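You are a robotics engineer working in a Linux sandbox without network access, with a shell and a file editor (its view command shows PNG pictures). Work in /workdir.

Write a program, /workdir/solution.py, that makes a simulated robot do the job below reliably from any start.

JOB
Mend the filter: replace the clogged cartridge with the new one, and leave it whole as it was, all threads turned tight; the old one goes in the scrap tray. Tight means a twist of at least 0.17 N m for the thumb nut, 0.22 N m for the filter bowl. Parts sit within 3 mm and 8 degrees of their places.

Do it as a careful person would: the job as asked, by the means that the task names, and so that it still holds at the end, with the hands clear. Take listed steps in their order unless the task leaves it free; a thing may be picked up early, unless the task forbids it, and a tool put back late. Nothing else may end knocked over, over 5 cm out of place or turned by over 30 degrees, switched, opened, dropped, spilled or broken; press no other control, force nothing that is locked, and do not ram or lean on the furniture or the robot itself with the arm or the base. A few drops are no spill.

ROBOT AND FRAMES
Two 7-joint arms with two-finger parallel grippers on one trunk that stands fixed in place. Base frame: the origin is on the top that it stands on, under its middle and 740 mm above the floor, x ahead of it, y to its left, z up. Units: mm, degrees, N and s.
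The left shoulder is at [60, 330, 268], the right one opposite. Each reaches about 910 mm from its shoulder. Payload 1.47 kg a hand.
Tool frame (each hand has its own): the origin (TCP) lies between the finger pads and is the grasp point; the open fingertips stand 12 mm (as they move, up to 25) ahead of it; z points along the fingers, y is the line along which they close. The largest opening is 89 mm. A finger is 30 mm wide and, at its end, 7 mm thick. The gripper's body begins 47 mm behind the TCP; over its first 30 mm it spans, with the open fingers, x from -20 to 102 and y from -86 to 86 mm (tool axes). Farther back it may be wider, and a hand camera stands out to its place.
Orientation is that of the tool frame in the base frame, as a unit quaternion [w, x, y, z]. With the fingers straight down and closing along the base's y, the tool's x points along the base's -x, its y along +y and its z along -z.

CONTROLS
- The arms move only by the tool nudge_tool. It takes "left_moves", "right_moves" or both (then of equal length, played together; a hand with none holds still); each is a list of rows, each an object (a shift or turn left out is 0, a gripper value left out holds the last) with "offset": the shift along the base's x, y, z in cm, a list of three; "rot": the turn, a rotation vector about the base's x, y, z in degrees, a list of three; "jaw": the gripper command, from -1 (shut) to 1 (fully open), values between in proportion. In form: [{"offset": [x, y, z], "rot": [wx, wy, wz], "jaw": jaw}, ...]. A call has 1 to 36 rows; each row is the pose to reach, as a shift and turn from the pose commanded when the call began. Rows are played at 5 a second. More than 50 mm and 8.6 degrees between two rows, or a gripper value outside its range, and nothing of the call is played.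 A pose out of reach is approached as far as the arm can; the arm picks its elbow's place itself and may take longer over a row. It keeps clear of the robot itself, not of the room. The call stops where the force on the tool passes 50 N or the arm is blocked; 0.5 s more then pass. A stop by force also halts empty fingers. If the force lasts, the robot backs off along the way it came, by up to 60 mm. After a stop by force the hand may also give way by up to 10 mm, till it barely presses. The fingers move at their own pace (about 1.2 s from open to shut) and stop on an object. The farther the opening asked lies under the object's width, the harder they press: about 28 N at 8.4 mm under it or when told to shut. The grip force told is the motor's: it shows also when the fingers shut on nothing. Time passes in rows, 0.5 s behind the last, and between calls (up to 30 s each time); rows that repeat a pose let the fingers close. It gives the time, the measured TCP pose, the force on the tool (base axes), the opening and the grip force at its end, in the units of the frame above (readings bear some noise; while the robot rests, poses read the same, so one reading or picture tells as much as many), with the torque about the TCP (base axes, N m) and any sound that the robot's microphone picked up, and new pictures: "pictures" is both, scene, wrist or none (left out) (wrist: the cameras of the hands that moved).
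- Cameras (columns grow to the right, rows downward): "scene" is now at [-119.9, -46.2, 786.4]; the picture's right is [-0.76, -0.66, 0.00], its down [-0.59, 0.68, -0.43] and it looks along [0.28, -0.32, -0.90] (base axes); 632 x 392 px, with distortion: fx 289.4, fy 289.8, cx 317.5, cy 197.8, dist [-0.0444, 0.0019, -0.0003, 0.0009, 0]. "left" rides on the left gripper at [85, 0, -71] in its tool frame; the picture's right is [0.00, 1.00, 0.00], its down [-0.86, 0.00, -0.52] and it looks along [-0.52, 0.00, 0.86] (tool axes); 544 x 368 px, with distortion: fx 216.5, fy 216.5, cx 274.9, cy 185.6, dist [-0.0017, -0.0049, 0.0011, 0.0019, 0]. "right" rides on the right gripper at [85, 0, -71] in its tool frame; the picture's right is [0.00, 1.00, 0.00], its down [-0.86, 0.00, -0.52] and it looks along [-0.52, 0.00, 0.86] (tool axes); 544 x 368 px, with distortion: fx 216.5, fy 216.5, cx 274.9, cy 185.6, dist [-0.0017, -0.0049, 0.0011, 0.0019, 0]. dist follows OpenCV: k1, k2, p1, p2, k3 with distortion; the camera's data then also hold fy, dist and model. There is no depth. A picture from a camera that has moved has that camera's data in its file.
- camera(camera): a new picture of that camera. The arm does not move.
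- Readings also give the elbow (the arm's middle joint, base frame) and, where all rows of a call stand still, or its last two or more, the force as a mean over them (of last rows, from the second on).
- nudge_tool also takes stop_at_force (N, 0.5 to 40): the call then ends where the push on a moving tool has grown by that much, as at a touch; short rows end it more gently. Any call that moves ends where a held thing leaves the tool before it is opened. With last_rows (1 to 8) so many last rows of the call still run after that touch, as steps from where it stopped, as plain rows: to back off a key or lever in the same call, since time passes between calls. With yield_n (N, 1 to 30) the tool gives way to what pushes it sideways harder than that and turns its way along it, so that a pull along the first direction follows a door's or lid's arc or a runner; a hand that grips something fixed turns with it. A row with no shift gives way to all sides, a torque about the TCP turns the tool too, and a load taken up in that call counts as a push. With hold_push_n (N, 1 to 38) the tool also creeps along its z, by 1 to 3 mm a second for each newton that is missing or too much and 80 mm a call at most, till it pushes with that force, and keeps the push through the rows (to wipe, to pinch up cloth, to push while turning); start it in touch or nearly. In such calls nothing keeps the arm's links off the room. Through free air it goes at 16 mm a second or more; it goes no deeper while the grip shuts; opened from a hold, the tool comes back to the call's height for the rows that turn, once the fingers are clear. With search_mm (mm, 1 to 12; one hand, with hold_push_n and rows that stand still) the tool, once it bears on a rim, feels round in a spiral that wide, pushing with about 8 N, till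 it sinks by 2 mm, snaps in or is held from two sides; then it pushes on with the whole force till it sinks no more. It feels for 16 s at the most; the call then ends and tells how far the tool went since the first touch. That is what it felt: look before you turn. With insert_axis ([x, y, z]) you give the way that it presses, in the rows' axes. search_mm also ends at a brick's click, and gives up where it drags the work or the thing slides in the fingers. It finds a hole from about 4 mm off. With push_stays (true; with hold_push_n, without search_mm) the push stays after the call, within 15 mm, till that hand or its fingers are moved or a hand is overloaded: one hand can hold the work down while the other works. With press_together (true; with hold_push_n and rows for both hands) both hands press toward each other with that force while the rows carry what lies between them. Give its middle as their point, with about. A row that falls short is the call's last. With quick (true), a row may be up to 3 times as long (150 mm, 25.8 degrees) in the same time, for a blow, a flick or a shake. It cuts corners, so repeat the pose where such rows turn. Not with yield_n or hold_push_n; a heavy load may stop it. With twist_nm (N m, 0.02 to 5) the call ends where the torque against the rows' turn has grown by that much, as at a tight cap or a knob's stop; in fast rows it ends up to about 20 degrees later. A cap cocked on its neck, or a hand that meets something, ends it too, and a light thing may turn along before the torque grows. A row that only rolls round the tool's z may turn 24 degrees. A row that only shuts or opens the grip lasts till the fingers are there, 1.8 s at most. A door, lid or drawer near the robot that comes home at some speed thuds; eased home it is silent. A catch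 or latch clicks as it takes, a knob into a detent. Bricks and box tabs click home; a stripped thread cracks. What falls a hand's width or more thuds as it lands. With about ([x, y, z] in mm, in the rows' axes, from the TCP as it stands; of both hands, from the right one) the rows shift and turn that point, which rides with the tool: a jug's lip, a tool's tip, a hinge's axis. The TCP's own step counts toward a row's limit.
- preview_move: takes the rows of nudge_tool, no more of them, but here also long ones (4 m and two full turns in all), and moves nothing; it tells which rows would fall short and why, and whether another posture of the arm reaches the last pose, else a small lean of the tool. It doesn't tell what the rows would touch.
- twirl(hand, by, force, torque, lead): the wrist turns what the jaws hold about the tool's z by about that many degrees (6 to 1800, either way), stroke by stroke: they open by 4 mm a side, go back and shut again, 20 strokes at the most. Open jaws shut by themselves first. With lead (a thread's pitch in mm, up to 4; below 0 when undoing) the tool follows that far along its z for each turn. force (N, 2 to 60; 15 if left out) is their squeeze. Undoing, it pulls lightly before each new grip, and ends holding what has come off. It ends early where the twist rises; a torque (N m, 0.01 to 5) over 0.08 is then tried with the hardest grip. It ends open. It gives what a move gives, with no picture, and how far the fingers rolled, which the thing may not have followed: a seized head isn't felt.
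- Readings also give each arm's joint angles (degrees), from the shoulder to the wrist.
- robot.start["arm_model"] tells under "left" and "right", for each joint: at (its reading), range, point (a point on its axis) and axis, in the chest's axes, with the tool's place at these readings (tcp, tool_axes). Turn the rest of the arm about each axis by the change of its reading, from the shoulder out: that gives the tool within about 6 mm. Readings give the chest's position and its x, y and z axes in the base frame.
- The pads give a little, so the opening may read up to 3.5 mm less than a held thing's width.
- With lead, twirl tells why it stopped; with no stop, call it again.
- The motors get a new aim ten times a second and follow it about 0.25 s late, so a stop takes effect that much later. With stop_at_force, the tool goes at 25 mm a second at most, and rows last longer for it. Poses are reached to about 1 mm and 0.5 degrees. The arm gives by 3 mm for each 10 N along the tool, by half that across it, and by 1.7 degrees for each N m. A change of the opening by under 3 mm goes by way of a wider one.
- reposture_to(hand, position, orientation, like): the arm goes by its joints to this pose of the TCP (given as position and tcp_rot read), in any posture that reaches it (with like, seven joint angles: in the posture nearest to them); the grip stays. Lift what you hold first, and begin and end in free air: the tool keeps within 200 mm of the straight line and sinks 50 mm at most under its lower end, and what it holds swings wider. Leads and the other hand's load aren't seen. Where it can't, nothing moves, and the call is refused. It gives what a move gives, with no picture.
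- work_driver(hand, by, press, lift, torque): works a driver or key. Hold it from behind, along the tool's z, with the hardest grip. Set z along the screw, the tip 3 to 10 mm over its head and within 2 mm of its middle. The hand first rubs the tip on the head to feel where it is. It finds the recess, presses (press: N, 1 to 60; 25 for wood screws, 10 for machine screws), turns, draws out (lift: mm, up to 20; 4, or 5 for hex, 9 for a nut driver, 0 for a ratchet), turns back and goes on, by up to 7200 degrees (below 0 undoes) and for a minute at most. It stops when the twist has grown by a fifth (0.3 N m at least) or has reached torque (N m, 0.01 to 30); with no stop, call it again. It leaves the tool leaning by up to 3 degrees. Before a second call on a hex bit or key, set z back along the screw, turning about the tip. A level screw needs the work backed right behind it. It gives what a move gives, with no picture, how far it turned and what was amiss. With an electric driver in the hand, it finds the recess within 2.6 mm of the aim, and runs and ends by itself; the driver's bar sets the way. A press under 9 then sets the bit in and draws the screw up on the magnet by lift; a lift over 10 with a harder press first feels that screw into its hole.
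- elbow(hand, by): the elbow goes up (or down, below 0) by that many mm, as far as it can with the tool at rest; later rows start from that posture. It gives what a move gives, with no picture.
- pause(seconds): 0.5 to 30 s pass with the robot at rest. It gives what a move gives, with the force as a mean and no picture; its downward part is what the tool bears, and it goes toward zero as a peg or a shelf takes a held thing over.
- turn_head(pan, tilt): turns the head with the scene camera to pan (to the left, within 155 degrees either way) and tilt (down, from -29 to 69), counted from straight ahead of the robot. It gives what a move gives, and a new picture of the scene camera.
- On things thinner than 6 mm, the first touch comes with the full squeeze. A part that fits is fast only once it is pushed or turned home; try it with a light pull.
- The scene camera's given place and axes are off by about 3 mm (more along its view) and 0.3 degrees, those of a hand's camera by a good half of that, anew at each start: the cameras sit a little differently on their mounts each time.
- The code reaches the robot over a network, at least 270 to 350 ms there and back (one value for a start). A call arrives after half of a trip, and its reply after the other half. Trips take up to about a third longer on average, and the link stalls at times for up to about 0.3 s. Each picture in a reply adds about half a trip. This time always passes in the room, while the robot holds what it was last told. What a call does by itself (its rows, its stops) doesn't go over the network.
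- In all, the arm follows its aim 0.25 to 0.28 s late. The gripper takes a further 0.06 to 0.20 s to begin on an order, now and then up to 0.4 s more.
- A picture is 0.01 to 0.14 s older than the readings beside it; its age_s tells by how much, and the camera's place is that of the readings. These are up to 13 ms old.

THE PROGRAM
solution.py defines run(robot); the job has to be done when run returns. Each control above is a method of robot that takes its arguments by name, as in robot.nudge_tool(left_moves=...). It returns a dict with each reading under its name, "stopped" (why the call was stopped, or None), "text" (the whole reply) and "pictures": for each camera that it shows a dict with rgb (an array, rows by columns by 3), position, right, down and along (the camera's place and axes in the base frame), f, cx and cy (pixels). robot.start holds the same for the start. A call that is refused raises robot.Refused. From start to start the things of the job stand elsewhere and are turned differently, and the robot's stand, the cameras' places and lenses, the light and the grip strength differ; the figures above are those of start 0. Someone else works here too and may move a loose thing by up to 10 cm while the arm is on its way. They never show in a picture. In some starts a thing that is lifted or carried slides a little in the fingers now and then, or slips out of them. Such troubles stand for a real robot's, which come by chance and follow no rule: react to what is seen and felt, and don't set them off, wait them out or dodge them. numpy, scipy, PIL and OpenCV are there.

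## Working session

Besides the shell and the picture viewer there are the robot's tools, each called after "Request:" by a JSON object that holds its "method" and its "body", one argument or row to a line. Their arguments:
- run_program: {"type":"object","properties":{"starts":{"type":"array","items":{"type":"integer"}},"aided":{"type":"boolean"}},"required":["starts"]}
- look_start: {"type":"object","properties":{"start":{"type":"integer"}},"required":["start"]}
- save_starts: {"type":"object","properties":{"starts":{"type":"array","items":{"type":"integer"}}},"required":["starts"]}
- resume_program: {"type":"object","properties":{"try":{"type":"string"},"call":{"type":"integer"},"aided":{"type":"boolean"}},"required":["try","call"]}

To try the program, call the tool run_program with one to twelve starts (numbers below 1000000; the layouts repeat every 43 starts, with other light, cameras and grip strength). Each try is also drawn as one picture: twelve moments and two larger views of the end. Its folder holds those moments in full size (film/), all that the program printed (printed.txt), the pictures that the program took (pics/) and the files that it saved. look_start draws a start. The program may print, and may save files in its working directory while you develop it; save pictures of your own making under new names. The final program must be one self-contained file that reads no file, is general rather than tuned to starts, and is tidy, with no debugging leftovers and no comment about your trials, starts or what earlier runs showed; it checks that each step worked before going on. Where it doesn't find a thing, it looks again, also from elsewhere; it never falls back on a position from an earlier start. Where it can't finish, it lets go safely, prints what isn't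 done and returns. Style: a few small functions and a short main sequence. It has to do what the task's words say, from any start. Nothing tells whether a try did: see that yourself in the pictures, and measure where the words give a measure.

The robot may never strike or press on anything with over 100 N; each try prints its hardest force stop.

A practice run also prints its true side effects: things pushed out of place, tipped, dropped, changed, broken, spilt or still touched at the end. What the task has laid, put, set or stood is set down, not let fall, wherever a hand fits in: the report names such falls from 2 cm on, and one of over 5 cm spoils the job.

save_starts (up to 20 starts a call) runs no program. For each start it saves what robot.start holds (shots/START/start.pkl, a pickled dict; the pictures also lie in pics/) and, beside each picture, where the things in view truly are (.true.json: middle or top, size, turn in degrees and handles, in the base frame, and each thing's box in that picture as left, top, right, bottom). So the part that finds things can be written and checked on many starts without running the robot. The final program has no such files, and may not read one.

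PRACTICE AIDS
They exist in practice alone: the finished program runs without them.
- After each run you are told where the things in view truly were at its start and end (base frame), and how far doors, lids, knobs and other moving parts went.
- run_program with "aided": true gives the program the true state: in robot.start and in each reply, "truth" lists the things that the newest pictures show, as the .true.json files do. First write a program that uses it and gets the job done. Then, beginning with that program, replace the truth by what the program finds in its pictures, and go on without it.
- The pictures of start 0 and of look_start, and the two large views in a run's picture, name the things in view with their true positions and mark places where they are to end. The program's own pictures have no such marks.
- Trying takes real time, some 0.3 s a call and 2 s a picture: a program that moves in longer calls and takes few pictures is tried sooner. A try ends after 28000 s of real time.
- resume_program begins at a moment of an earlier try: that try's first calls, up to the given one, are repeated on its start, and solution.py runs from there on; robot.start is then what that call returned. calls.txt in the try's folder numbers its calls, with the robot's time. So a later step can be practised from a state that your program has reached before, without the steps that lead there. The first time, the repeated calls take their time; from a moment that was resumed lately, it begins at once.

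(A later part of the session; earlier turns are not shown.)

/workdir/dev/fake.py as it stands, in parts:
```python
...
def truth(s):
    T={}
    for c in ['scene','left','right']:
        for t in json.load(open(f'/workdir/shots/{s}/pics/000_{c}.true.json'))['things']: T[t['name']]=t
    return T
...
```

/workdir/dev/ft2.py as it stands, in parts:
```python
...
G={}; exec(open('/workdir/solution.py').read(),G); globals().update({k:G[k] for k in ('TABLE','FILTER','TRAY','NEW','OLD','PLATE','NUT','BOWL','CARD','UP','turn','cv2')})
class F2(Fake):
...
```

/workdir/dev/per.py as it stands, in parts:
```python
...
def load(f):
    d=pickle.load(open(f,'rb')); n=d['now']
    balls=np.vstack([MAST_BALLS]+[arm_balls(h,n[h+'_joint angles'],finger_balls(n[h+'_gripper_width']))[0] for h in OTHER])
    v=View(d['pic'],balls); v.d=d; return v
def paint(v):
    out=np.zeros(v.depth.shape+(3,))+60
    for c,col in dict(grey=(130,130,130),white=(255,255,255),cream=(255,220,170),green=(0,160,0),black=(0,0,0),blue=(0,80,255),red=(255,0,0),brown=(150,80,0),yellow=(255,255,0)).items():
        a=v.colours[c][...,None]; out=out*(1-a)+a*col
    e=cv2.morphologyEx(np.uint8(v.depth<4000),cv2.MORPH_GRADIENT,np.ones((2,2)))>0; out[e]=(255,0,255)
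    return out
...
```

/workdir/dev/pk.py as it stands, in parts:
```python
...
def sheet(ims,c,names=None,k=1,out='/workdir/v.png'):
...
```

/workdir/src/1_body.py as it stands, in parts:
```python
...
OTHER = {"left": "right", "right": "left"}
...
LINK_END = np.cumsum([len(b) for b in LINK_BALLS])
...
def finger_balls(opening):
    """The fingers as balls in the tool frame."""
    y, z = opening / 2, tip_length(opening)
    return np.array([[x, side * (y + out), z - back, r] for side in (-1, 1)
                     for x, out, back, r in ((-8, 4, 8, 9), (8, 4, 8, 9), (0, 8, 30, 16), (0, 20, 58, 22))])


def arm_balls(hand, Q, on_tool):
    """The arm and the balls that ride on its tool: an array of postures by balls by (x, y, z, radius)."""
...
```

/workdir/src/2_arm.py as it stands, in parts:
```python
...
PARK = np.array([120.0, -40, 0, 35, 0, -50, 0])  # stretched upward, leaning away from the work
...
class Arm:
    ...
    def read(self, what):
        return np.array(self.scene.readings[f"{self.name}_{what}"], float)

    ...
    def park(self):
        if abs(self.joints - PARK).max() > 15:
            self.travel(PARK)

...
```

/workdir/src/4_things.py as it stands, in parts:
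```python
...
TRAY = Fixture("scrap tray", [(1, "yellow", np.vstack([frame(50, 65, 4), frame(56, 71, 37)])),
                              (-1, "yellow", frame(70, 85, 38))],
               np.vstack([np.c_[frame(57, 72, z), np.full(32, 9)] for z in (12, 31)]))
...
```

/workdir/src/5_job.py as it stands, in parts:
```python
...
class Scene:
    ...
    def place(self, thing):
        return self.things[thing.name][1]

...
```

```bash
cd /workdir; for s in 12 14 27; do echo == $s; tail -n 26 runs/016_start$s/log.txt | grep -v '^  File\|^    ' | cut -c1-260; done
```

```text
== 12
25 t53 l grip<feel_axis<take_off [ 149.6 -220.6  145.6] yaw44 tilt0 F [ 0.2 -0.1 -0. ] Tz -0.04 w 71.1 0.1 q      [70.0, -50.0]
26 t55 l roll<to_axis<feel_axis<take_off [ 152.7 -222.5  145.2] yaw-30 tilt0 F [ 0.4 -0.9  0.1] Tz -0.01 w 71.1 0.0 q [57, 24, 27, 102, -13, 57, 60]    {'left hand out of reach, approached as far as the arm can': 'row 5 (row 5: the arm would meet the other arm
27 t56 l slide<move<to_axis<feel_axis [ 152.7 -222.5  145.1] yaw-30 tilt0 F [-0.7  0.   0. ] Tz -0.04 w 71.1 0.1 q [57, 24, 27, 102, -13, 57, 60]    {'left hand out of reach, approached as far as the arm can': 'row 1 (row 1: the arm would meet the other arm; s
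28 t58 l slide<move<to_axis<feel_axis [ 152.7 -222.4  145.1] yaw-30 tilt0 F [ 0.5 -0.2 -0.6] Tz 0.01 w 71.1 0.0 q [57, 24, 27, 102, -13, 57, 60]    {'left hand out of reach, approached as far as the arm can': 'row 1 (row 1: the arm would meet the other arm; sh
29 t58 l slide<move<to_axis<feel_axis [ 152.7 -222.4  145.1] yaw-30 tilt0 F [ 0.1  0.1 -0.4] Tz 0.0 w 71.1 0.2 q [57, 24, 27, 102, -13, 57, 60]    {'left hand out of reach, approached as far as the arm can': 'row 1 (row 1: the arm would meet the other arm; sho
CRASH Traceback (most recent call last):
<run_path>.Trouble: the left hand stopped 3 mm short (out of reach)

cpu 5.1
== 14
seen filter 0.73 [151.9 218.1   0. ] err [ 1.9 -1.9] tilt 0 
20 t44 r slide<move<to_axis<take_off [153.  218.3 200.7] yaw-0 tilt0 F [ 0.   0.1 -0.3] Tz -0.02 w 80.8 0.1 q      [90.0, -10.0]
21 t47 r slide<move<to_axis<take_off [151.9 218.1 145.2] yaw0 tilt0 F [ 0.5 -0.6 -0.1] Tz -0.01 w 80.8 0.0 q   {'stop_at_force': 5}   [90.0, -20.0]
22 t48 r roll<to_axis<feel_axis<take_off [151.6 217.8 144.9] yaw29 tilt0 F [ 0.1 -0.1 -0.4] Tz -0.02 w 80.8 0.1 q [56, 23, 28, 104, -13, 56, 60]    {'right hand out of reach, approached as far as the arm can': 'row 3 (row 3: the arm would meet the other arm; s
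23 t49 r slide<move<to_axis<feel_axis [151.7 217.8 145. ] yaw29 tilt0 F [-0.2 -0.2 -0.1] Tz 0.01 w 80.8 0.0 q [56, 23, 28, 104, -13, 56, 60]    {'right hand out of reach, approached as far as the arm can': 'row 1 (row 1: the arm would meet the other arm; short
CRASH Traceback (most recent call last):
<run_path>.Trouble: the right hand stopped 1 mm short (out of reach)

cpu 5.8
== 27
55 t111 l roll<unscrew<take_off [  -0.3 -170.1  150.6] yaw35 tilt0 F [-0.3 -1.8  1.7] Tz -0.02 w 56.9 26.9 q      [310.0, -50.0]
56 t113 l slide<held_fast<unscrew<take_off [  -0.3 -170.2  150.6] yaw35 tilt0 F [-2.  -0.3 -0.6] Tz 0.04 w 56.9 27.6 q   {'stop_at_force': 8} STOP 3 (left hand): the force on the tool changed by as much as w  [80.0, -50.0]
57 t115 l roll<unscrew<take_off [  -0.4 -169.8  151.3] yaw-53 tilt0 F [-0.5 -0.3  1. ] Tz -0.01 w 70.9 0.0 q [110, 11, -14, 117, 3, 52, 41]    {'left hand out of reach, approached as far as the arm can': 'row 6 (row 6: the arm would meet the other arm; short b
58 t116 l roll<to_axis<unscrew<take_off [  -0.6 -169.6  151.3] yaw-53 tilt0 F [-0.5  0.4  0.4] Tz -0.04 w 70.9 0.0 q [110, 11, -14, 117, 3, 52, 42]    {'left hand out of reach, approached as far as the arm can': 'row 1 (row 1: the arm would meet the other arm;
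59 t117 l slide<move<to_axis<unscrew [  -0.6 -169.6  151.3] yaw-53 tilt0 F [ 0.1 -0.8 -0.8] Tz 0.0 w 70.9 0.0 q [110, 11, -14, 117, 3, 52, 42]    {'left hand out of reach, approached as far as the arm can': 'row 1 (row 1: the arm would meet the other arm; shor
CRASH Traceback (most recent call last):
<run_path>.Trouble: the left hand stopped 1 mm short (out of reach)

cpu 6.4
```

```bash
cd /workdir; grep -h '^seen\|^top\|^axis\|in hand\|^over\|^spot\|^fetch\|NOT' runs/016_start3/log.txt | cut -c1-200; tail -n 2 runs/016_start3/log.txt
```

```text
seen leaflet 1.03 [ 352.  -165.5    0. ] err [-8.   6.5] tilt 0 BAD
seen filter 0.69 [102.5 171.9   0. ] err [2.5 1.9] tilt 0 
seen scrap tray 0.63 [102.5 502.5   0. ] err [2.5 2.5] tilt None 
seen new cartridge 0.68 [118.8   9.4   0. ] err [-2.2  2.4] tilt 0 
over filter bowl right 75 23.9
seen filter 0.72 [101.9 166.9   0. ] err [ 1.9 -3.1] tilt 0 
axis [100.3 170.2   0. ]
axis [100. 170.   0.]
axis [100. 170.   0.]
axis [100. 170.   0.]
   in hand filter bowl [-0.4 -0.2  0.6] tilt 0
spot filter bowl [240. 210.   0.] 23 0
   in hand filter bowl [-0.1 -0.1  0.6] tilt 0
   in hand filter bowl [-0.5 -0.5  0.4] tilt 0
seen filter bowl 0.25 [129.4 212.5   0. ] err [-109.6    1.5] tilt 0 BAD
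over thumb nut right 75 22.9
   in hand thumb nut [ 0.2 -0.3  0.8] tilt 0
spot thumb nut [-40. 190.   0.] 24 2
   in hand thumb nut [ 0.7 -0.1  0.4] tilt 0
   in hand thumb nut [-0.2 -0.2 -0.2] tilt 0
seen thumb nut 0.71 [-41.9 192.5   0. ] err [-1.9  2.5] tilt 0 
over seal plate right 0 38.7
   in hand seal plate [ 0.3 -0.5  0.5] tilt 0
spot seal plate [380. 230.   0.] 23 2
   in hand seal plate [0.6 0.4 0.3] tilt 0
   in hand seal plate [0.1 0.2 0.3] tilt 0
seen seal plate 0.73 [381.2 230.6   0. ] err [0.2 0.6] tilt 0 
over clogged cartridge right 0 35.5
   in hand clogged cartridge [-0.  -0.4  0.4] tilt 0
spot clogged cartridge [480. 140.   0.] 28 0
   in hand clogged cartridge [1.1 0.3 0.1] tilt 0
   in hand clogged cartridge [ 0.6  0.3 -0.1] tilt 0
seen clogged cartridge 0.45 [481.2 140.    0. ] err [0.2 0. ] tilt 0 
fetch clogged cartridge left 60.8 0
seen clogged cartridge 0.47 [480.6 143.1   0. ] err [-0.4  3.1] tilt 0 
   in hand clogged cartridge [3.2 0.2 0.2] tilt 0
seen scrap tray 0.86 [102.5 496.9   0. ] err [ 2.5 -3.1] tilt 0 
   in hand clogged cartridge [2.7 0.  0. ] tilt 0
seen clogged cartridge 0.58 [101.2 495.6   4. ] err [ 2.2 -2.4] tilt 0 
fetch new cartridge right 1.6 0
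seen new cartridge 0.85 [123.1   6.2   0. ] err [ 2.1 -0.8] tilt 0 
   in hand new cartridge [ 1.1 -0.1  0.6] tilt 0
spot new cartridge [480. 140.   0.] 28 0
   in hand new cartridge [ 1.2  0.4 -0. ] tilt 0
   in hand new cartridge [2.  0.2 0.5] tilt 1
seen new cartridge 0.85 [478.8 140.    0. ] err [0.8 2. ] tilt 0 
fetch new cartridge right 28.6 45
seen new cartridge 0.85 [477.5 140.    0. ] err [-0.5  2. ] tilt 0 
   in hand new cartridge [-0.8 -0.1 -0.4] tilt 0
over new cartridge right 0 39.8
   in hand new cartridge [-0.7  0.5 -0.6] tilt 0
   in hand new cartridge [-0.7 -0.6 -0.6] tilt 0
top 132.2 132
fetch seal plate right 23.8 45
seen seal plate 0.72 [380.  231.9   0. ] err [-1.   1.9] tilt 0 
   in hand seal plate [-0.8 -0.6 -0.3] tilt 0
over seal plate right 0 40.7
   in hand seal plate [ 0.2 -1.1  0.4] tilt 0
   in hand seal plate [-0.5 -0.1 -0.7] tilt 0
top 143.3 143
fetch thumb nut right 23.7 45
seen thumb nut 0.69 [-43.8 190.6   0. ] err [-3.8  0.6] tilt 0 
   in hand thumb nut [ 0.5  0.2 -0.1] tilt 0
over thumb nut right 75 22.9
   in hand thumb nut [ 0.8 -0.6 -0.2] tilt 0
   in hand thumb nut [0.8 0.2 0.1] tilt 0
   in hand thumb nut [ 0.9  0.1 -0.3] tilt 0
top 156.3 156
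fetch filter bowl right 54.8 45
seen filter bowl 0.18 [239.6 210.4   0. ] err [ 0.6 -0.6] tilt 0 
   in hand filter bowl [ 1.4  0.2 -0.2] tilt 0
over filter bowl right 75 25.2
   in hand filter bowl [ 1.4 -0.3  0.1] tilt 0
   in hand filter bowl [ 0.9 -0.1  0.6] tilt 0
   in hand filter bowl [ 0.9 -0.   0.4] tilt 0
top 168.5 168
END
cpu 48.9
```

```bash
cd /workdir; for s in 12 14 27; do echo == $s; grep -m1 'out of reach, appr' runs/016_start$s/log.txt | cut -c1-600; grep 'reposture\|repose' runs/016_start$s/log.txt | tail -n 5 | cut -c1-250; grep '^over' runs/016_start$s/log.txt; done; ls runs/016_start12; cat runs/016_start12/calls.txt | tail -n 5 | cut -c1-400
```

```text
== 12
26 t55 l roll<to_axis<feel_axis<take_off [ 152.7 -222.5  145.2] yaw-30 tilt0 F [ 0.4 -0.9  0.1] Tz -0.01 w 71.1 0.0 q [57, 24, 27, 102, -13, 57, 60]    {'left hand out of reach, approached as far as the arm can': 'row 5 (row 5: the arm would meet the other arm; short by 0.0 mm and 15.0 degrees)'} [0.0, -120.0]
13 t27 r repose<travel<park<hover [253.3 -66.5 919.1] yaw-34 tilt89 F [ 0.2 -0.4  0.1] Tz 0.0 w 88.8 0.2 q [49, -31, 1, 75, 6, 47, 18] qerr2    
14 t30 r repose<travel<park<hover [  99.7 -593.9 1112.4] yaw-92 tilt172 F [-0.5  0.1  0.8] Tz -0.01 w 88.8 0.0 q [82, -43, -9, 52, 7, -8, 7] qerr2    
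15 t33 r repose<travel<park<hover [ 309.5 -764.3  939.8] yaw-60 tilt125 F [-0.1  0.8  0.3] Tz 0.01 w 88.8 0.0 q [119, -40, -2, 36, 2, -50, 2] qerr2    
16 t35 l repose<travel<hover<over_filter [320.7 -58.3 371.1] yaw0 tilt2 F [0.7 0.4 1. ] Tz 0.03 w 80.7 0.0 q [38, -1, 19, 94, -1, 87, 57] qerr2    
17 t37 l repose<travel<hover<over_filter [ 151.9 -216.3  270.3] yaw0 tilt0 F [ 0.4 -0.1  0.7] Tz -0.01 w 80.7 0.1 q [60, 16, 24, 91, -7, 74, 85] qerr1    
over filter bowl left 75 5.4
== 14
22 t48 r roll<to_axis<feel_axis<take_off [151.6 217.8 144.9] yaw29 tilt0 F [ 0.1 -0.1 -0.4] Tz -0.02 w 80.8 0.1 q [56, 23, 28, 104, -13, 56, 60]    {'right hand out of reach, approached as far as the arm can': 'row 3 (row 3: the arm would meet the other arm; short by 0.0 mm and 16.0 degrees)'} [120.0, 0.0]
13 t28 l repose<travel<park<hover [254.   65.6 918.2] yaw34 tilt89 F [ 0.3 -0.7 -0.2] Tz -0.01 w 88.7 0.0 q [48, -31, 2, 75, 6, 46, 18] qerr2    
14 t31 l repose<travel<park<hover [  99.   593.9 1112.8] yaw92 tilt172 F [-0.5 -1.  -0.4] Tz -0.03 w 88.7 0.1 q [82, -43, -9, 52, 7, -8, 7] qerr2    
15 t34 l repose<travel<park<hover [309.4 763.7 939.8] yaw60 tilt125 F [-0.4 -0.4  1.2] Tz 0.02 w 88.7 0.1 q [118, -41, -4, 36, 3, -50, 3] qerr4    
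16 t36 r repose<travel<hover<over_filter [320.5  58.4 370.7] yaw-0 tilt2 F [-0.3 -0.2  0.5] Tz 0.01 w 80.8 0.1 q [35, -1, 22, 94, -2, 87, 58] qerr4    
17 t38 r repose<travel<hover<over_filter [154.3 216.1 269.9] yaw-0 tilt0 F [0.1 0.5 0.4] Tz 0.01 w 80.8 0.0 q [59, 17, 25, 91, -7, 74, 85] qerr1    
over filter bowl right 75 7.0
== 27
52 t104 l roll<unscrew<take_off [  -0.8 -171.1  148.4] yaw-56 tilt0 F [ 0.4  0.1 -0.4] Tz -0.03 w 71.6 0.0 q [114, 12, -19, 116, 5, 52, 37]    {'left hand out of reach, approached as far as the arm can': 'row 6 (row 6: the arm would meet the other arm; short by 0.0 mm and 3.0 degrees)'} [220.0, -140.0]
14 t30 r repose<travel<park<hover [  98.  -594.6 1112.3] yaw-92 tilt173 F [-0.9 -0.1  0.7] Tz -0.01 w 88.7 0.0 q [82, -43, -9, 52, 7, -8, 6] qerr2    
15 t32 r repose<travel<park<hover [ 310.8 -763.1  940.8] yaw-60 tilt125 F [-0.4  0.7  0.3] Tz -0.04 w 88.7 0.0 q [118, -41, -4, 37, 3, -50, 3] qerr4    
16 t34 l repose<travel<hover<over_filter [306.5  -4.5 397.9] yaw-14 tilt3 F [-0.5  0.4  0.6] Tz -0.01 w 80.8 0.0 q [49, -11, 2, 101, 3, 90, 38] qerr2    
17 t36 l repose<travel<hover<over_filter [ 182.6 -115.6  335.2] yaw-27 tilt3 F [-0.5 -0.2  1. ] Tz 0.0 w 80.8 0.0 q [79, -3, -6, 103, 2, 80, 46] qerr5    
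18 t38 l repose<travel<hover<over_filter [   5.  -165.3  270.6] yaw-40 tilt0 F [ 0.1  0.2 -0.4] Tz 0.03 w 80.8 0.0 q [119, 4, -23, 105, 2, 71, 55] qerr1    
over filter bowl left 75 2.5
calls.txt
film
film.png
log.txt
p003r.pkl
p006l.pkl
p008l.pkl
p011r.pkl
p019l.pkl
pics
printed.txt
solution.py
25 53.4 s nudge_tool
26 55.3 s nudge_tool
27 56.4 s nudge_tool
28 57.5 s nudge_tool
29 58.5 s nudge_tool
```

```bash
cd /workdir; for s in 1 8 15 19 20 7; do echo == $s; grep -B4 'REFUSED' runs/016_start$s/log.txt | cut -c1-330; done
```

```text
== 1
200 camera right peek<take_off clogg(150,180,210 y90 t0)
   in hand clogged cartridge [-0.2  0.6  0.5] tilt 0
201 t462 r repose<travel<hover<scrap [150.3 180.4 329.6] yaw60 tilt0 F [-0.7 -0.2 -1.1] Tz -0.03 w 40.0 26.7 q [76, 8, 5, 90, -1, 82, 20] qerr0    
202 t464 r repose<travel<hover<scrap [ 74.  260.5 520.9] yaw27 tilt64 F [-1.  -0.6 -0.7] Tz -0.01 w 40.0 27.6 q [96, -11, -11, 109, 48, 30, 20] qerr3    
203 reposture_to repose<travel<hover<scrap REFUSED it found no way there; nothing moved
== 8
189 camera right peek<take_off clogg(150,180,209 y90 t0)
   in hand clogged cartridge [-1.1 -0.3  0.5] tilt 0
190 t439 r repose<travel<hover<scrap [149.8 180.5 329.2] yaw60 tilt0 F [ 0.3 -0.2 -0.2] Tz 0.0 w 39.7 26.7 q [75, 8, 6, 91, -1, 81, 21] qerr0    
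191 t441 r repose<travel<hover<scrap [ 72.6 261.4 517.7] yaw27 tilt63 F [ 0.3  0.3 -1.3] Tz -0.02 w 39.7 27.4 q [94, -11, -9, 109, 48, 30, 20] qerr5    
192 reposture_to repose<travel<hover<scrap REFUSED it found no way there; nothing moved
== 15
196 camera left peek<take_off clogg(149,-180,209 y-90 t0)
   in hand clogged cartridge [-0.7  0.4 -0.3] tilt 0
197 t426 l repose<travel<hover<scrap [ 149.9 -179.4  330. ] yaw20 tilt0 F [ 0.2 -0.6 -1.2] Tz 0.01 w 39.0 27.5 q [75, 8, 6, 91, 0, 82, 100] qerr1    
198 t428 l repose<travel<hover<scrap [  69.9 -261.1  513.6] yaw27 tilt63 F [-0.4  1.1 -0.2] Tz -0.03 w 39.0 26.9 q [92, -11, -7, 109, 49, 31, 99] qerr7    
199 reposture_to repose<travel<hover<scrap REFUSED it found no way there; nothing moved
== 19
193 camera left peek<take_off clogg(150,-180,209 y-90 t0)
   in hand clogged cartridge [-0.3 -0.6  0.9] tilt 0
194 t438 l repose<travel<hover<scrap [ 150.7 -180.8  330. ] yaw0 tilt0 F [-0.6 -0.3 -0.6] Tz 0.01 w 40.2 27.3 q [77, 8, 3, 91, -1, 81, 80] qerr0    
195 t440 l repose<travel<hover<scrap [  77.  -259.3  520.5] yaw5 tilt64 F [ 0.4  0.3 -0.3] Tz -0.03 w 39.4 26.6 q [100, -12, -15, 110, 47, 29, 80] qerr0    
196 reposture_to repose<travel<hover<scrap REFUSED it found no way there; nothing moved
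== 20
195 camera left peek<take_off clogg(151,-180,208 y-90 t0)
   in hand clogged cartridge [ 0.2 -0.1  1.7] tilt 0
196 t434 l repose<travel<hover<scrap [ 150.2 -180.6  330. ] yaw20 tilt0 F [-0.1  0.1 -0.2] Tz -0.03 w 39.2 26.9 q [75, 8, 5, 91, -1, 81, 100] qerr0    
197 t436 l repose<travel<hover<scrap [  76.3 -259.4  521.5] yaw25 tilt64 F [ 0.1 -0.2 -0.1] Tz -0.03 w 39.2 26.9 q [96, -11, -11, 109, 48, 30, 100] qerr3    
198 reposture_to repose<travel<hover<scrap REFUSED it found no way there; nothing moved
== 7
222 camera left peek<pick<fetch<scrap clogg(220,100,169 y-90 t0)
   in hand clogged cartridge [-1.6 -0.   0.5] tilt 0
223 t477 l repose<travel<hover<scrap [229.5  10.5 279.5] yaw-84 tilt21 F [ 0.8  1.  -0.7] Tz -0.01 w 39.9 27.4 q [61, -34, -7, 144, 14, 57, -37] qerr1    
224 t478 l repose<travel<hover<scrap [318.2 -44.  389.5] yaw-51 tilt52 F [-0.7  0.2  0.5] Tz 0.02 w 39.9 27.5 q [50, -34, -1, 142, 45, 32, -42] qerr0    
225 reposture_to repose<travel<hover<scrap REFUSED it found no way there; nothing moved
```

```bash
cd /workdir; for s in 5 24; do echo == $s; grep -v '^  File\|^    [a-z^~]' runs/016_start$s/log.txt | tail -n 13 | cut -c1-300; done; grep '^spot' runs/016_start7/log.txt; for s in 1 5 7 8 15 19 20 24; do echo $s; grep 'in hand' runs/016_start$s/log.txt | awk '{print}' | python3 -c "
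import sys,re
for l in sys.stdin:
    v=[float(x) for x in re.search(r'\[(.*)\]',l).group(1).split()]
    if max(map(abs,v))>1.9 or int(l.split()[-1])>1: print(l.rstrip())
"; done
```

```text
== 5
237 t542 l slide<move<pick<fetch [417.9 -57.3  62.3] yaw-80 tilt0 F [-0.1  0.6  0.4] Tz 0.0 w 60.4 0.1 q   {'stop_at_force': 5}   [180.0, -240.0]
238 t544 l roll<pick<fetch [417.6 -57.6  62.1] yaw-125 tilt0 F [-0.3 -0.3 -0.3] Tz -0.01 w 60.4 0.1 q      [130.0, -290.0]
239 t546 l grip<pick<fetch [417.7 -57.5  62. ] yaw-125 tilt0 F [-0.1  0.   0.1] Tz -0.02 w 38.7 27.4 q      [130.0, -290.0]
240 t548 l roll<pick<fetch [417.9 -58.1  62.7] yaw-35 tilt0 F [-0.1  0.2  0.9] Tz 0.02 w 54.0 0.1 q      [220.0, -200.0]
241 t550 l slide<move<pick<fetch [418.4 -57.1  61.7] yaw-35 tilt0 F [0.3 0.1 0.7] Tz 0.04 w 54.0 0.0 q      [220.0, -200.0]
242 t552 l grip<pick<fetch [418.2 -58.   62.3] yaw-35 tilt0 F [-0.2  0.2  1.2] Tz 0.01 w 38.7 27.5 q      [220.0, -200.0]
243 t554 l slide<move<pick<fetch [418.4 -56.7 197. ] yaw-35 tilt0 F [ 0.2 -0.3  1. ] Tz 0.01 w 0.1 17.1 q    STOP 8 (left hand): the held thing left the tool; the commanded p  [190.0, -170.0]
CRASH Traceback (most recent call last):
         ~~~~~~~~^^^^^
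       ~~~~^^^^^^^^^^^^^^^^^^^
<run_path>.Trouble: the left hand stopped 1 mm short (stopped in row 8 (left hand): the held thing left the tool; the commanded pose is now the measured one)

cpu 26.9
== 24
184 t405 l slide<move<to_axis<take_off [ 199.6 -220.1  123.3] yaw-20 tilt0 F [-0.3  0.   1. ] Tz 0.01 w 53.4 0.1 q   {'stop_at_force': 5}   [260.0, -120.0]
185 t407 l grip<take_off [ 199.7 -220.   123.4] yaw-20 tilt0 F [0.1 0.1 0.1] Tz 0.03 w 39.4 28.3 q      [260.0, -120.0]
186 t412 l slide<move<take_off [ 200.1 -220.6  237.4] yaw-20 tilt0 F [-0.1 -0.6 -0.7] Tz -0.02 w 39.4 28.1 q   {'stop_at_force': 15}   [260.0, -120.0]
187 camera left peek<take_off clogg(200,-221,211 y90 t0) scrap(200,-550,20 y90 t0)
   in hand clogged cartridge [ 0.1  0.2 -0.5] tilt 0
spot clogged cartridge [270.  90.   0.] 28 0
188 t418 l repose<travel<hover<set_aside [268.5 -65.8 237.4] yaw-11 tilt4 F [ 0.1 -0.5 -0.8] Tz 0.0 w 39.4 27.7 q [50, -4, 14, 120, -4, 64, 55] qerr5    
189 t419 l repose<travel<hover<set_aside [269.1  89.5 196.8] yaw0 tilt0 F [-0.9 -0.4 -0.2] Tz 0.05 w 24.6 1.6 q [50, -28, -1, 149, 0, 59, 49] qerr2   {'heard': 'thud'} 
CRASH Traceback (most recent call last):
         ~~~~~~~~^^^^^
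<run_path>.Trouble: the clogged cartridge is not in the left hand

cpu 16.5
spot filter bowl [240. 220.   0.] 23 0
spot thumb nut [370. 160.   0.] 14 0
spot seal plate [-40. 170.   0.] 25 0
spot clogged cartridge [220. 100.   0.] 26 0
1
5
   in hand clogged cartridge [ 2.4  0.4 -0.3] tilt 0
   in hand clogged cartridge [2.7 0.5 0. ] tilt 0
7
8
15
19
20
24
```

```bash
cd /workdir; cat runs/016_start24/printed.txt | tail -n 20 | cut -c1-600; cat dev/ft2.py dev/fake.py dev/per.py dev/pk.py
```

```text
CRASH Trouble('the clogged cartridge is not in the left hand')
"""Offline run of solution.py with a kinematic fake and stubbed sight: checks planning and typos."""
import sys,time,os; sys.path.insert(0,'/workdir/dev')
from fake import *
G={}; exec(open('/workdir/solution.py').read(),G); globals().update({k:G[k] for k in ('TABLE','FILTER','TRAY','NEW','OLD','PLATE','NUT','BOWL','CARD','UP','turn','cv2')})
class F2(Fake):
    def nudge_tool(s,left_moves=None,right_moves=None,**k):
        h='left' if left_moves else 'right'; rows=left_moves or right_moves
        prev=np.zeros(6)
        for r in rows:
            cur=np.r_[np.array(r['offset'])*10,r['rot']]; d=cur-prev; prev=cur
            assert np.linalg.norm(d[:3])<=50 and np.linalg.norm(d[3:])<=(24 if np.linalg.norm(d[3:5])<1e-6 else 8.6),d
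        names=[];fr=sys._getframe(1);part=None
        while fr:
            names.append(fr.f_code.co_name); part=part or fr.f_locals.get('part'); fr=fr.f_back
        stop=None
        if 'held_fast' in names:
            s.k=getattr(s,'k',0)+1
            if 'start_thread' in names or s.k%3: return dict(s.now,stopped='force',pictures={})
        elif 'twist_nm' in k and 'hold_push_n' not in k:
            s.j=getattr(s,'j',0)+1
            if k['twist_nm']>.1 or s.j%3==0: return dict(s.now,stopped='the torque grew',pictures={})
        elif k.get('stop_at_force')==3 and 'move' not in names:
            back=12 if 'lower' in names else 8
            if 'lower_onto' not in names or len(rows)>24 or np.linalg.norm(np.diff([r['offset'] for r in rows[:2]],axis=0))<.2:
                rows=[dict(rows[-1],offset=list(np.array(rows[-1]['offset'])+[0,0,back/10]))]; stop='force'
        r=super().nudge_tool(**{h+'_moves':rows})
        if s.now[h+'_gripper_width']<1 and part: s.now[h+'_gripper_width']=part.width-.5
        if s.now[h+'_gripper_width']<1 and 'feel_axis' in names: s.now[h+'_gripper_width']=56.5
        return dict(s.now,stopped=stop,pictures={})
class V:
    def sample(s,c,P):
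        T=S; F=np.array(T['filter bowl']['centre']); sg=np.sign(T['filter bowl']['yaw'])
        g=((P[:,0]-F[0])*sg<200)&((P[:,0]-F[0])*sg>-500)&(P[:,1]*np.sign(F[1])>-430)&(P[:,0]>-200)
        g&=(abs(P-F)[:,:2]>[45,85]).any(1)
        for b in ((0,0),(60,330),(60,-330)): g&=np.linalg.norm(P[:,:2]-b,axis=1)>65
        return g[:,None]*1.,None
    def hide(s,b): pass
class L:
    def say(s,*a):
        if a[0] in ('spot','fetch','  other','over'): print('  ',*a[:3 if a[0]=='  other' else 9],end=';')
    def peek(s,a): pass
    def seen(s,t,sc,p,R): return p,R
def fit(views,looks,places,rots,step,swing=0):
    if len(views)==1: return 1,places[len(places)//2],rots[0]
    F=np.array(S['filter bowl']['centre'])*[1,1,0]
    if looks is CARD.looks: return (1,np.array(S['leaflet']['centre'])*[1,1,0],turn('z',S['leaflet']['yaw'])) if 'leaflet' in S else (0,None,None)
    return 1,(F if looks is FILTER.looks else F+[0,-330*np.sign(S['filter bowl']['yaw']),0] if looks is TRAY.looks else np.array(S['new cartridge']['centre'])*[1,1,0]),np.eye(3)
G['LOG']=L(); G['fit']=fit; G['Scene'].view=lambda s,a:V()
for s in map(int,sys.argv[1:]):
    r=F2(s,G); S=truth(s); t=time.time()
    try: G['real_run'](r)
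    except G['Trouble'] as e:
        import traceback; print('TROUBLE',e,[f.name for f in traceback.extract_tb(e.__traceback__)])
    print('\n',s,'calls',r.n,'cpu',round(time.time()-t,1),flush=True)
import pickle, numpy as np, json
from scipy.spatial.transform import Rotation
def truth(s):
    T={}
    for c in ['scene','left','right']:
        for t in json.load(open(f'/workdir/shots/{s}/pics/000_{c}.true.json'))['things']: T[t['name']]=t
    return T
class Fake:
    class Refused(Exception): pass
    def __init__(s,start,G):
        s.G=G; s.start=pickle.load(open(f'/workdir/shots/{start}/start.pkl','rb')); s.now={k:v for k,v in s.start.items()}; s.n=0; s.trace=[]
    def set(s,h,q):
        (p,),(R,)=s.G['tool_poses'](h,q)
        s.now.update({h+'_joint angles':list(q),h+'_position':list(p),h+'_tcp_rot':list(np.roll(Rotation.from_matrix(R).as_quat(),1))}); s.n+=1
        s.trace.append((h,np.round(q).astype(int).tolist(),np.round(p).astype(int).tolist(),int(np.degrees(np.arccos(np.clip(-R[2,2],-1,1))))))
        return dict(s.now,stopped=None,pictures={})
    def reposture_to(s,hand,position,orientation,like): return s.set(hand,np.array(like))
    def camera(s,camera): return dict(s.now,pictures={camera:None})
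    def nudge_tool(s,left_moves=None,right_moves=None,**k):
        h='left' if left_moves else 'right'; rows=left_moves or right_moves; assert len(rows)<=36
        q=np.array(s.now[h+'_joint angles']); (p0,),(R0,)=s.G['tool_poses'](h,q)
        for r in rows:
            p=p0+np.array(r['offset'])*10; R=Rotation.from_rotvec(r['rot'],degrees=True).as_matrix()@R0
            for it in range(6):
                P,RR=s.G['tool_poses'](h,np.vstack([q,q+np.eye(7)*.01]))
                e=np.c_[p-P,Rotation.from_matrix(R@RR.transpose(0,2,1)).as_rotvec()*300]
                J=(e[0]-e[1:]).T/.01
                q=np.clip(q+np.linalg.lstsq(J,e[0],rcond=1e-3)[0].clip(-15,15),s.G['JOINT_MIN']-5,s.G['JOINT_MAX']+5)
            if 'jaw' in r: s.now[h+'_gripper_width']=(r['jaw']+1)*44.5
        return s.set(h,q)
import sys,glob,time,itertools; sys.path.insert(0,'/workdir/dev')
from pk import *
exec(open('/workdir/src/1_body.py').read()); UP=np.array([0,0,1.]); STILL=np.zeros(3)
exec(open('/workdir/src/3_see.py').read())
np.set_printoptions(precision=2,suppress=True,linewidth=200)
def load(f):
    d=pickle.load(open(f,'rb')); n=d['now']
    balls=np.vstack([MAST_BALLS]+[arm_balls(h,n[h+'_joint angles'],finger_balls(n[h+'_gripper_width']))[0] for h in OTHER])
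    v=View(d['pic'],balls); v.d=d; return v
def paint(v):
    out=np.zeros(v.depth.shape+(3,))+60
    for c,col in dict(grey=(130,130,130),white=(255,255,255),cream=(255,220,170),green=(0,160,0),black=(0,0,0),blue=(0,80,255),red=(255,0,0),brown=(150,80,0),yellow=(255,255,0)).items():
        a=v.colours[c][...,None]; out=out*(1-a)+a*col
    e=cv2.morphologyEx(np.uint8(v.depth<4000),cv2.MORPH_GRADIENT,np.ones((2,2)))>0; out[e]=(255,0,255)
    return out
def true(K,n):
    t=K.get(n); return None if t is None else np.array(t.get('centre',t.get('top')))*[1,1,0]
import sys,cv2,numpy as np,pickle
# pk.py cols scale pkl-files...  (sheet of logged pictures)
def sheet(ims,c,names=None,k=1,out='/workdir/v.png'):
    L=[]
    for i,im in enumerate(ims):
        if im.ndim==2: im=np.dstack([im]*3)
        im=cv2.resize(np.ascontiguousarray(im[...,::-1]).astype(np.uint8),(int(ims[0].shape[1]*k),int(ims[0].shape[0]*k)),interpolation=cv2.INTER_AREA if k<1 else cv2.INTER_CUBIC)
        if names: cv2.putText(im,names[i],(3,14),0,.5,(0,0,255),1)
        L.append(im)
    while len(L)%c: L.append(L[0]*0)
    cv2.imwrite(out,np.vstack([np.hstack(L[i:i+c]) for i in range(0,len(L),c)]))
if __name__=='__main__':
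    fs=sys.argv[3:]
    sheet([pickle.load(open(f,'rb'))['pic']['rgb'] for f in fs],int(sys.argv[1]),[f.replace('runs/','')[:-4] for f in fs],float(sys.argv[2]))
```

```bash
cd /workdir; cat > /tmp/a.py <<'E'
exec(open('/workdir/dev/per.py').read())
fs=[]
for s in (3,1,5,7,15,24):
    for f in sorted(glob.glob(f'runs/016_start{s}/p*.pkl')):
        d=pickle.load(open(f,'rb'))
        if d['where'].startswith('view<look_at<set_aside'): fs.append(f); break
ims=[]
for f in fs:
    v=load(f); ims+= [v.d['pic']['rgb'],paint(v)]
print(fs)
sheet(ims,4,None,0.85)
E
python3 /tmp/a.py
```

```text
['runs/016_start3/p083r.pkl', 'runs/016_start1/p082r.pkl', 'runs/016_start5/p082l.pkl', 'runs/016_start7/p082r.pkl', 'runs/016_start15/p083l.pkl', 'runs/016_start24/p080l.pkl']
```

View /workdir/v.png

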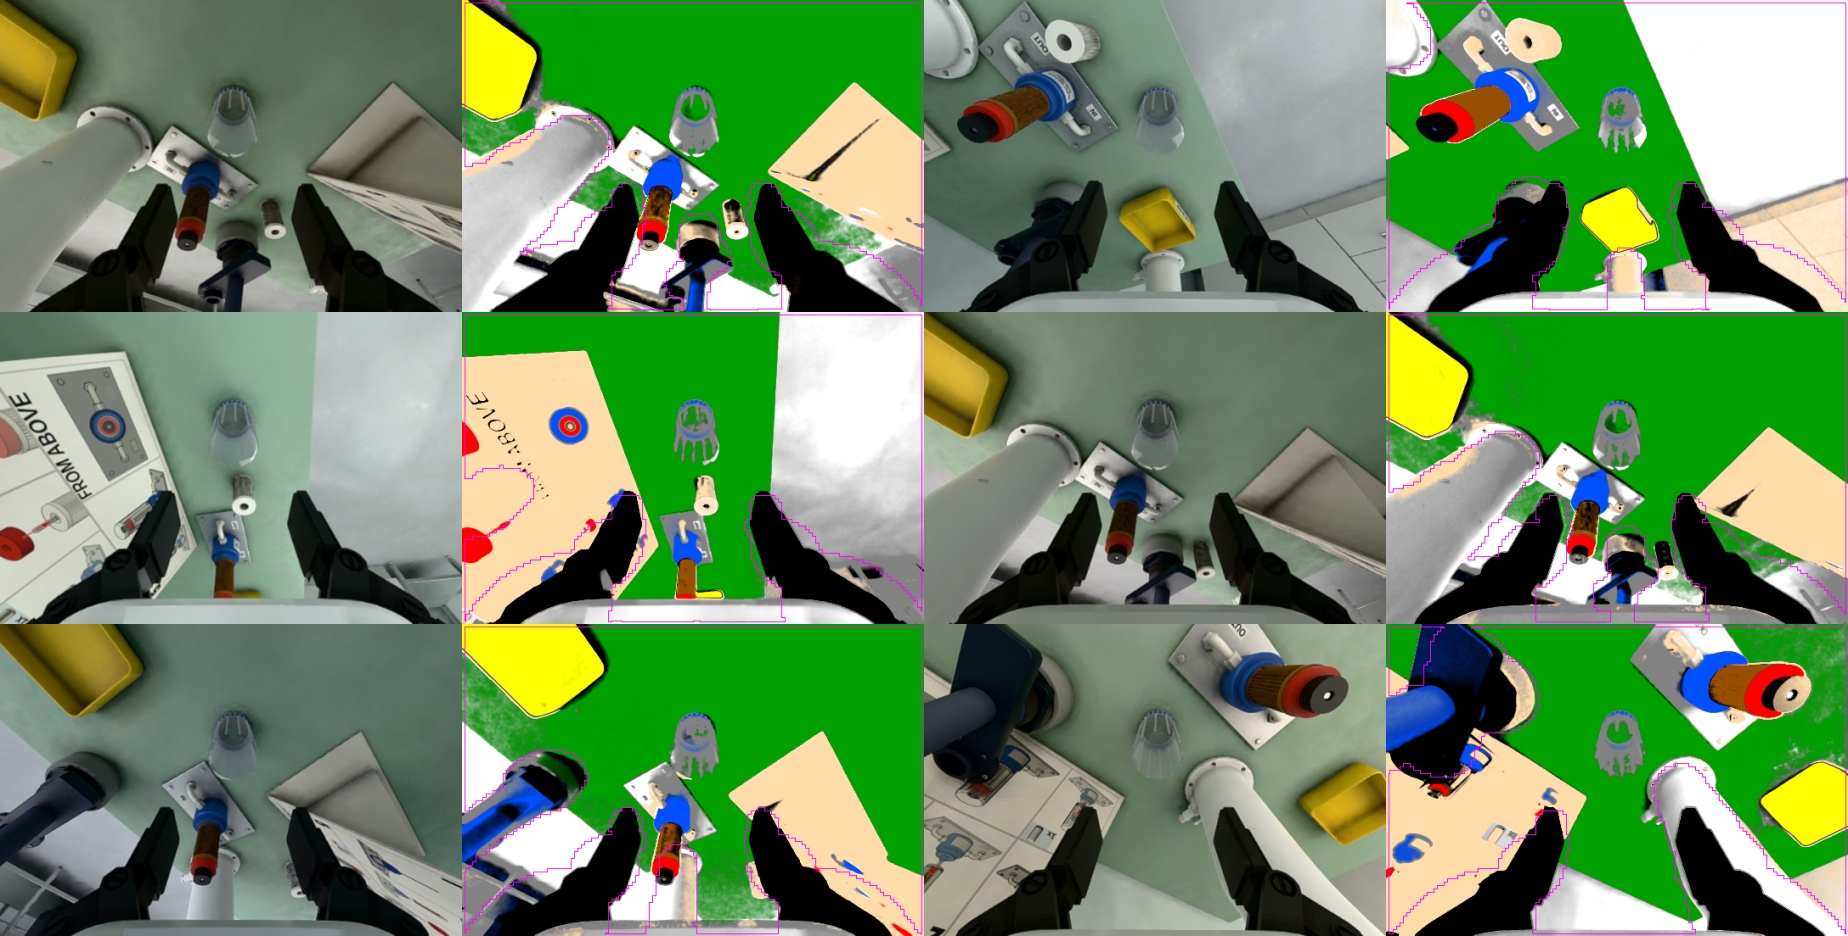

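```bash
cd /workdir; cat > /tmp/a.py <<'E'
import sys; sys.path.insert(0,'/workdir/dev')
exec(open('/workdir/src/1_body.py').read()); exec(open('/workdir/src/2_arm.py').read())
np.set_printoptions(precision=1,suppress=True,linewidth=200)
for h,q,w in (('left',[57,24,27,102,-13,57,60],71),('right',[56,23,28,104,-13,56,60],81),('left',[110,11,-14,117,3,52,41],71),('left',[114,12,-19,116,5,52,37],71)):
    o=arm_balls(OTHER[h],PARK,finger_balls(89))[0]
    for ww in (w,89):
        b=arm_balls(h,q,finger_balls(ww))[0]
        d=np.linalg.norm(b[:,None,:3]-o[None,:,:3],axis=2)-b[:,None,3]-o[None,:,3]
        i=np.argsort(d.min(1))[:4]
        print(h,ww,[(int(k),int(d[k].argmin()),round(d[k].min(),1)) for k in i],LINK_END)
E
python3 /tmp/a.py; grep -h 'roll<\|slide<move<to_axis' runs/016_start12/log.txt runs/016_start14/log.txt | awk '{print}' | cut -c1-90,200-| head -30; grep -h 'roll<' runs/016_start27/log.txt | sed 's/F .*w / w /' | cut -c1-330
```

```text
left 71 [(54, 3, np.float64(20.2)), (43, 4, np.float64(31.2)), (53, 3, np.float64(35.1)), (51, 2, np.float64(46.7))] [ 9 15 21 28 35 41 51]
left 89 [(54, 4, np.float64(12.4)), (53, 3, np.float64(26.3)), (43, 4, np.float64(31.2)), (51, 3, np.float64(37.5))] [ 9 15 21 28 35 41 51]
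right 81 [(54, 3, np.float64(17.8)), (53, 3, np.float64(32.3)), (43, 4, np.float64(33.6)), (51, 2, np.float64(44.8))] [ 9 15 21 28 35 41 51]
right 89 [(54, 4, np.float64(14.6)), (53, 3, np.float64(28.3)), (43, 4, np.float64(33.6)), (51, 3, np.float64(40.5))] [ 9 15 21 28 35 41 51]
left 71 [(48, 4, np.float64(22.6)), (47, 4, np.float64(35.0)), (46, 6, np.float64(44.3)), (42, 6, np.float64(76.4))] [ 9 15 21 28 35 41 51]
left 89 [(48, 4, np.float64(22.6)), (47, 4, np.float64(35.0)), (46, 6, np.float64(44.3)), (42, 6, np.float64(76.4))] [ 9 15 21 28 35 41 51]
left 71 [(48, 4, np.float64(15.2)), (47, 4, np.float64(27.9)), (46, 6, np.float64(37.0)), (42, 6, np.float64(69.4))] [ 9 15 21 28 35 41 51]
left 89 [(48, 4, np.float64(15.2)), (47, 4, np.float64(27.9)), (46, 6, np.float64(37.0)), (42, 6, np.float64(69.4))] [ 9 15 21 28 35 41 51]
18 t41 l slide<move<to_axis<take_off [ 150.1 -217.1  225.1] yaw-0 tilt0 F [ 0.4 -0.5  0. ]
20 t43 l slide<move<to_axis<take_off [ 153.4 -222.3  200.1] yaw-0 tilt0 F [-1.2 -0.8  0.3]
21 t46 l slide<move<to_axis<take_off [ 153.2 -222.7  145.8] yaw0 tilt0 F [0.1 0.3 0.5] Tz 
22 t48 l roll<to_axis<feel_axis<take_off [ 153.6 -222.9  146. ] yaw45 tilt0 F [-0.9 -0.1  
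23 t49 l slide<move<to_axis<feel_axis [ 152.6 -223.1  144.7] yaw45 tilt0 F [ 0.5 -0.2 -0.1
26 t55 l roll<to_axis<feel_axis<take_off [ 152.7 -222.5  145.2] yaw-30 tilt0 F [ 0.4 -0.9 the arm can': 'row 5 (row 5: the arm would meet the other arm; short by 0.0 mm and 15.0 degrees)'} [0.0, -120.0]
27 t56 l slide<move<to_axis<feel_axis [ 152.7 -222.5  145.1] yaw-30 tilt0 F [-0.7  0.   0. arm can': 'row 1 (row 1: the arm would meet the other arm; short by 2.0 mm and 8.0 degrees)'} [0.0, -120.0]
28 t58 l slide<move<to_axis<feel_axis [ 152.7 -222.4  145.1] yaw-30 tilt0 F [ 0.5 -0.2 -0.arm can': 'row 1 (row 1: the arm would meet the other arm; short by 2.0 mm and 8.0 degrees)'} [0.0, -120.0]
29 t58 l slide<move<to_axis<feel_axis [ 152.7 -222.4  145.1] yaw-30 tilt0 F [ 0.1  0.1 -0.rm can': 'row 1 (row 1: the arm would meet the other arm; short by 2.0 mm and 8.0 degrees)'} [0.0, -120.0]
18 t41 r slide<move<to_axis<take_off [152.7 217.6 224.8] yaw-0 tilt0 F [-0.8  0.2  0.4] Tz
20 t44 r slide<move<to_axis<take_off [153.  218.3 200.7] yaw-0 tilt0 F [ 0.   0.1 -0.3] Tz
21 t47 r slide<move<to_axis<take_off [151.9 218.1 145.2] yaw0 tilt0 F [ 0.5 -0.6 -0.1] Tz 
22 t48 r roll<to_axis<feel_axis<take_off [151.6 217.8 144.9] yaw29 tilt0 F [ 0.1 -0.1 -0.4 arm can': 'row 3 (row 3: the arm would meet the other arm; short by 0.0 mm and 16.0 degrees)'} [120.0, 0.0]
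23 t49 r slide<move<to_axis<feel_axis [151.7 217.8 145. ] yaw29 tilt0 F [-0.2 -0.2 -0.1] T can': 'row 1 (row 1: the arm would meet the other arm; short by 0.0 mm and 8.0 degrees)'} [120.0, 0.0]
24 t50 l roll<to_axis<feel_axis<take_off [   3.5 -170.1  146.1] yaw5 tilt0  w 80.8 0.1 q      [280.0, -90.0]
28 t57 l roll<to_axis<feel_axis<take_off [   3.3 -170.5  145.9] yaw-85 tilt0  w 71.1 0.1 q      [190.0, -180.0]
32 t64 l roll<to_axis<feel_axis<take_off [   3.1 -169.1  144.6] yaw5 tilt0  w 71.1 0.0 q      [280.0, -80.0]
36 t71 l roll<to_axis<feel_axis<take_off [   0.8 -171.3  144.8] yaw-85 tilt0  w 71.3 0.1 q      [190.0, -170.0]
40 t77 l roll<to_axis<unscrew<take_off [  -0.2 -169.3  145.9] yaw-115 tilt0  w 71.0 0.0 q      [160.0, -200.0]
42 t82 l roll<unscrew<take_off [  -0.  -169.8  147.2] yaw35 tilt0  w 56.8 27.1 q      [310.0, -50.0]
44 t86 l roll<unscrew<take_off [   0.4 -169.4  147.1] yaw-115 tilt0  w 71.3 0.1 q      [160.0, -200.0]
46 t91 l roll<unscrew<take_off [   0.1 -169.8  148.1] yaw36 tilt0  w 57.0 27.1 q      [310.0, -50.0]
48 t96 l roll<unscrew<take_off [   0.6 -169.8  148.5] yaw-115 tilt0  w 70.6 0.1 q      [160.0, -200.0]
50 t100 l roll<unscrew<take_off [  -0.2 -170.1  149.2] yaw35 tilt0  w 56.1 26.9 q      [310.0, -50.0]
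52 t104 l roll<unscrew<take_off [  -0.8 -171.1  148.4] yaw-56 tilt0  w 6: the arm would meet the other arm; short by 0.0 mm and 3.0 degrees)'} [220.0, -140.0]
53 t105 l roll<to_axis<unscrew<take_off [  -1.1 -171.3  148.8] yaw-56 tilt0  w 1: the arm would meet the other arm; short by 1.0 mm and 20.0 degrees)'} [220.0, -140.0]
55 t111 l roll<unscrew<take_off [  -0.3 -170.1  150.6] yaw35 tilt0  w 56.9 26.9 q      [310.0, -50.0]
57 t115 l roll<unscrew<take_off [  -0.4 -169.8  151.3] yaw-53 tilt0  w 6: the arm would meet the other arm; short by 0.0 mm and 6.0 degrees)'} [0.0, -140.0]
58 t116 l roll<to_axis<unscrew<take_off [  -0.6 -169.6  151.3] yaw-53 tilt0  w 1: the arm would meet the other arm; short by 0.0 mm and 15.0 degrees)'} [0.0, -140.0]
```

```bash
cd /workdir; cat > /tmp/a.py <<'E'
import sys; sys.argv=['x']
exec(open('/workdir/dev/ft2.py').read())
np.set_printoptions(precision=1,suppress=True,linewidth=200)
for s in (1,7,5,3):
    r=F2(s,G); S=truth(s); sc=G['Scene'](r); G['survey'](sc)
    for a in sc.arms.values(): a.park()
    print(s,sc.axis,sc.worker.name,sc.place(TRAY))
    for a in sc.arms.values():
        p,spot=G['tray_plan'](sc,a); print('  ',a.name,round(p.worth,1),round(p.clear,1),p.q,spot)
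E
python3 /tmp/a.py
```

```text
1 [150. 180.   0.] right [ 150. -150.    0.]
   left 46.7 76.5 [ 71.5   5.1   8.1 115.5  -0.8  59.5  20. ] [ 150. -150.    4.]
   right 35.7 76.5 [145.9 -48.3 -49.7 146.8 143.5 -73.    0. ] [ 150. -150.    4.]
7 [100. 170.   0.] right [100. 500.   0.]
   left 30.2 41.3 [-20.9 -37.1 -34.8 148.6 157.7 -65.  -20. ] [100. 500.   4.]
   right -inf -inf None [ 82. 468.   4.]
5 [ 350. -220.    0.] left [ 350. -550.    0.]
   left -inf -inf None [ 332. -582.    4.]
   right 38.6 83.3 [ 104.4   23.1 -144.4  140.    15.3   60.   -10. ] [ 350. -550.    4.]
3 [100. 170.   0.] right [100. 500.   0.]
   left 30.2 41.3 [-20.9 -37.1 -34.8 148.6 157.7 -65.  -20. ] [100. 500.   4.]
   right -inf -inf None [ 82. 468.   4.]
```

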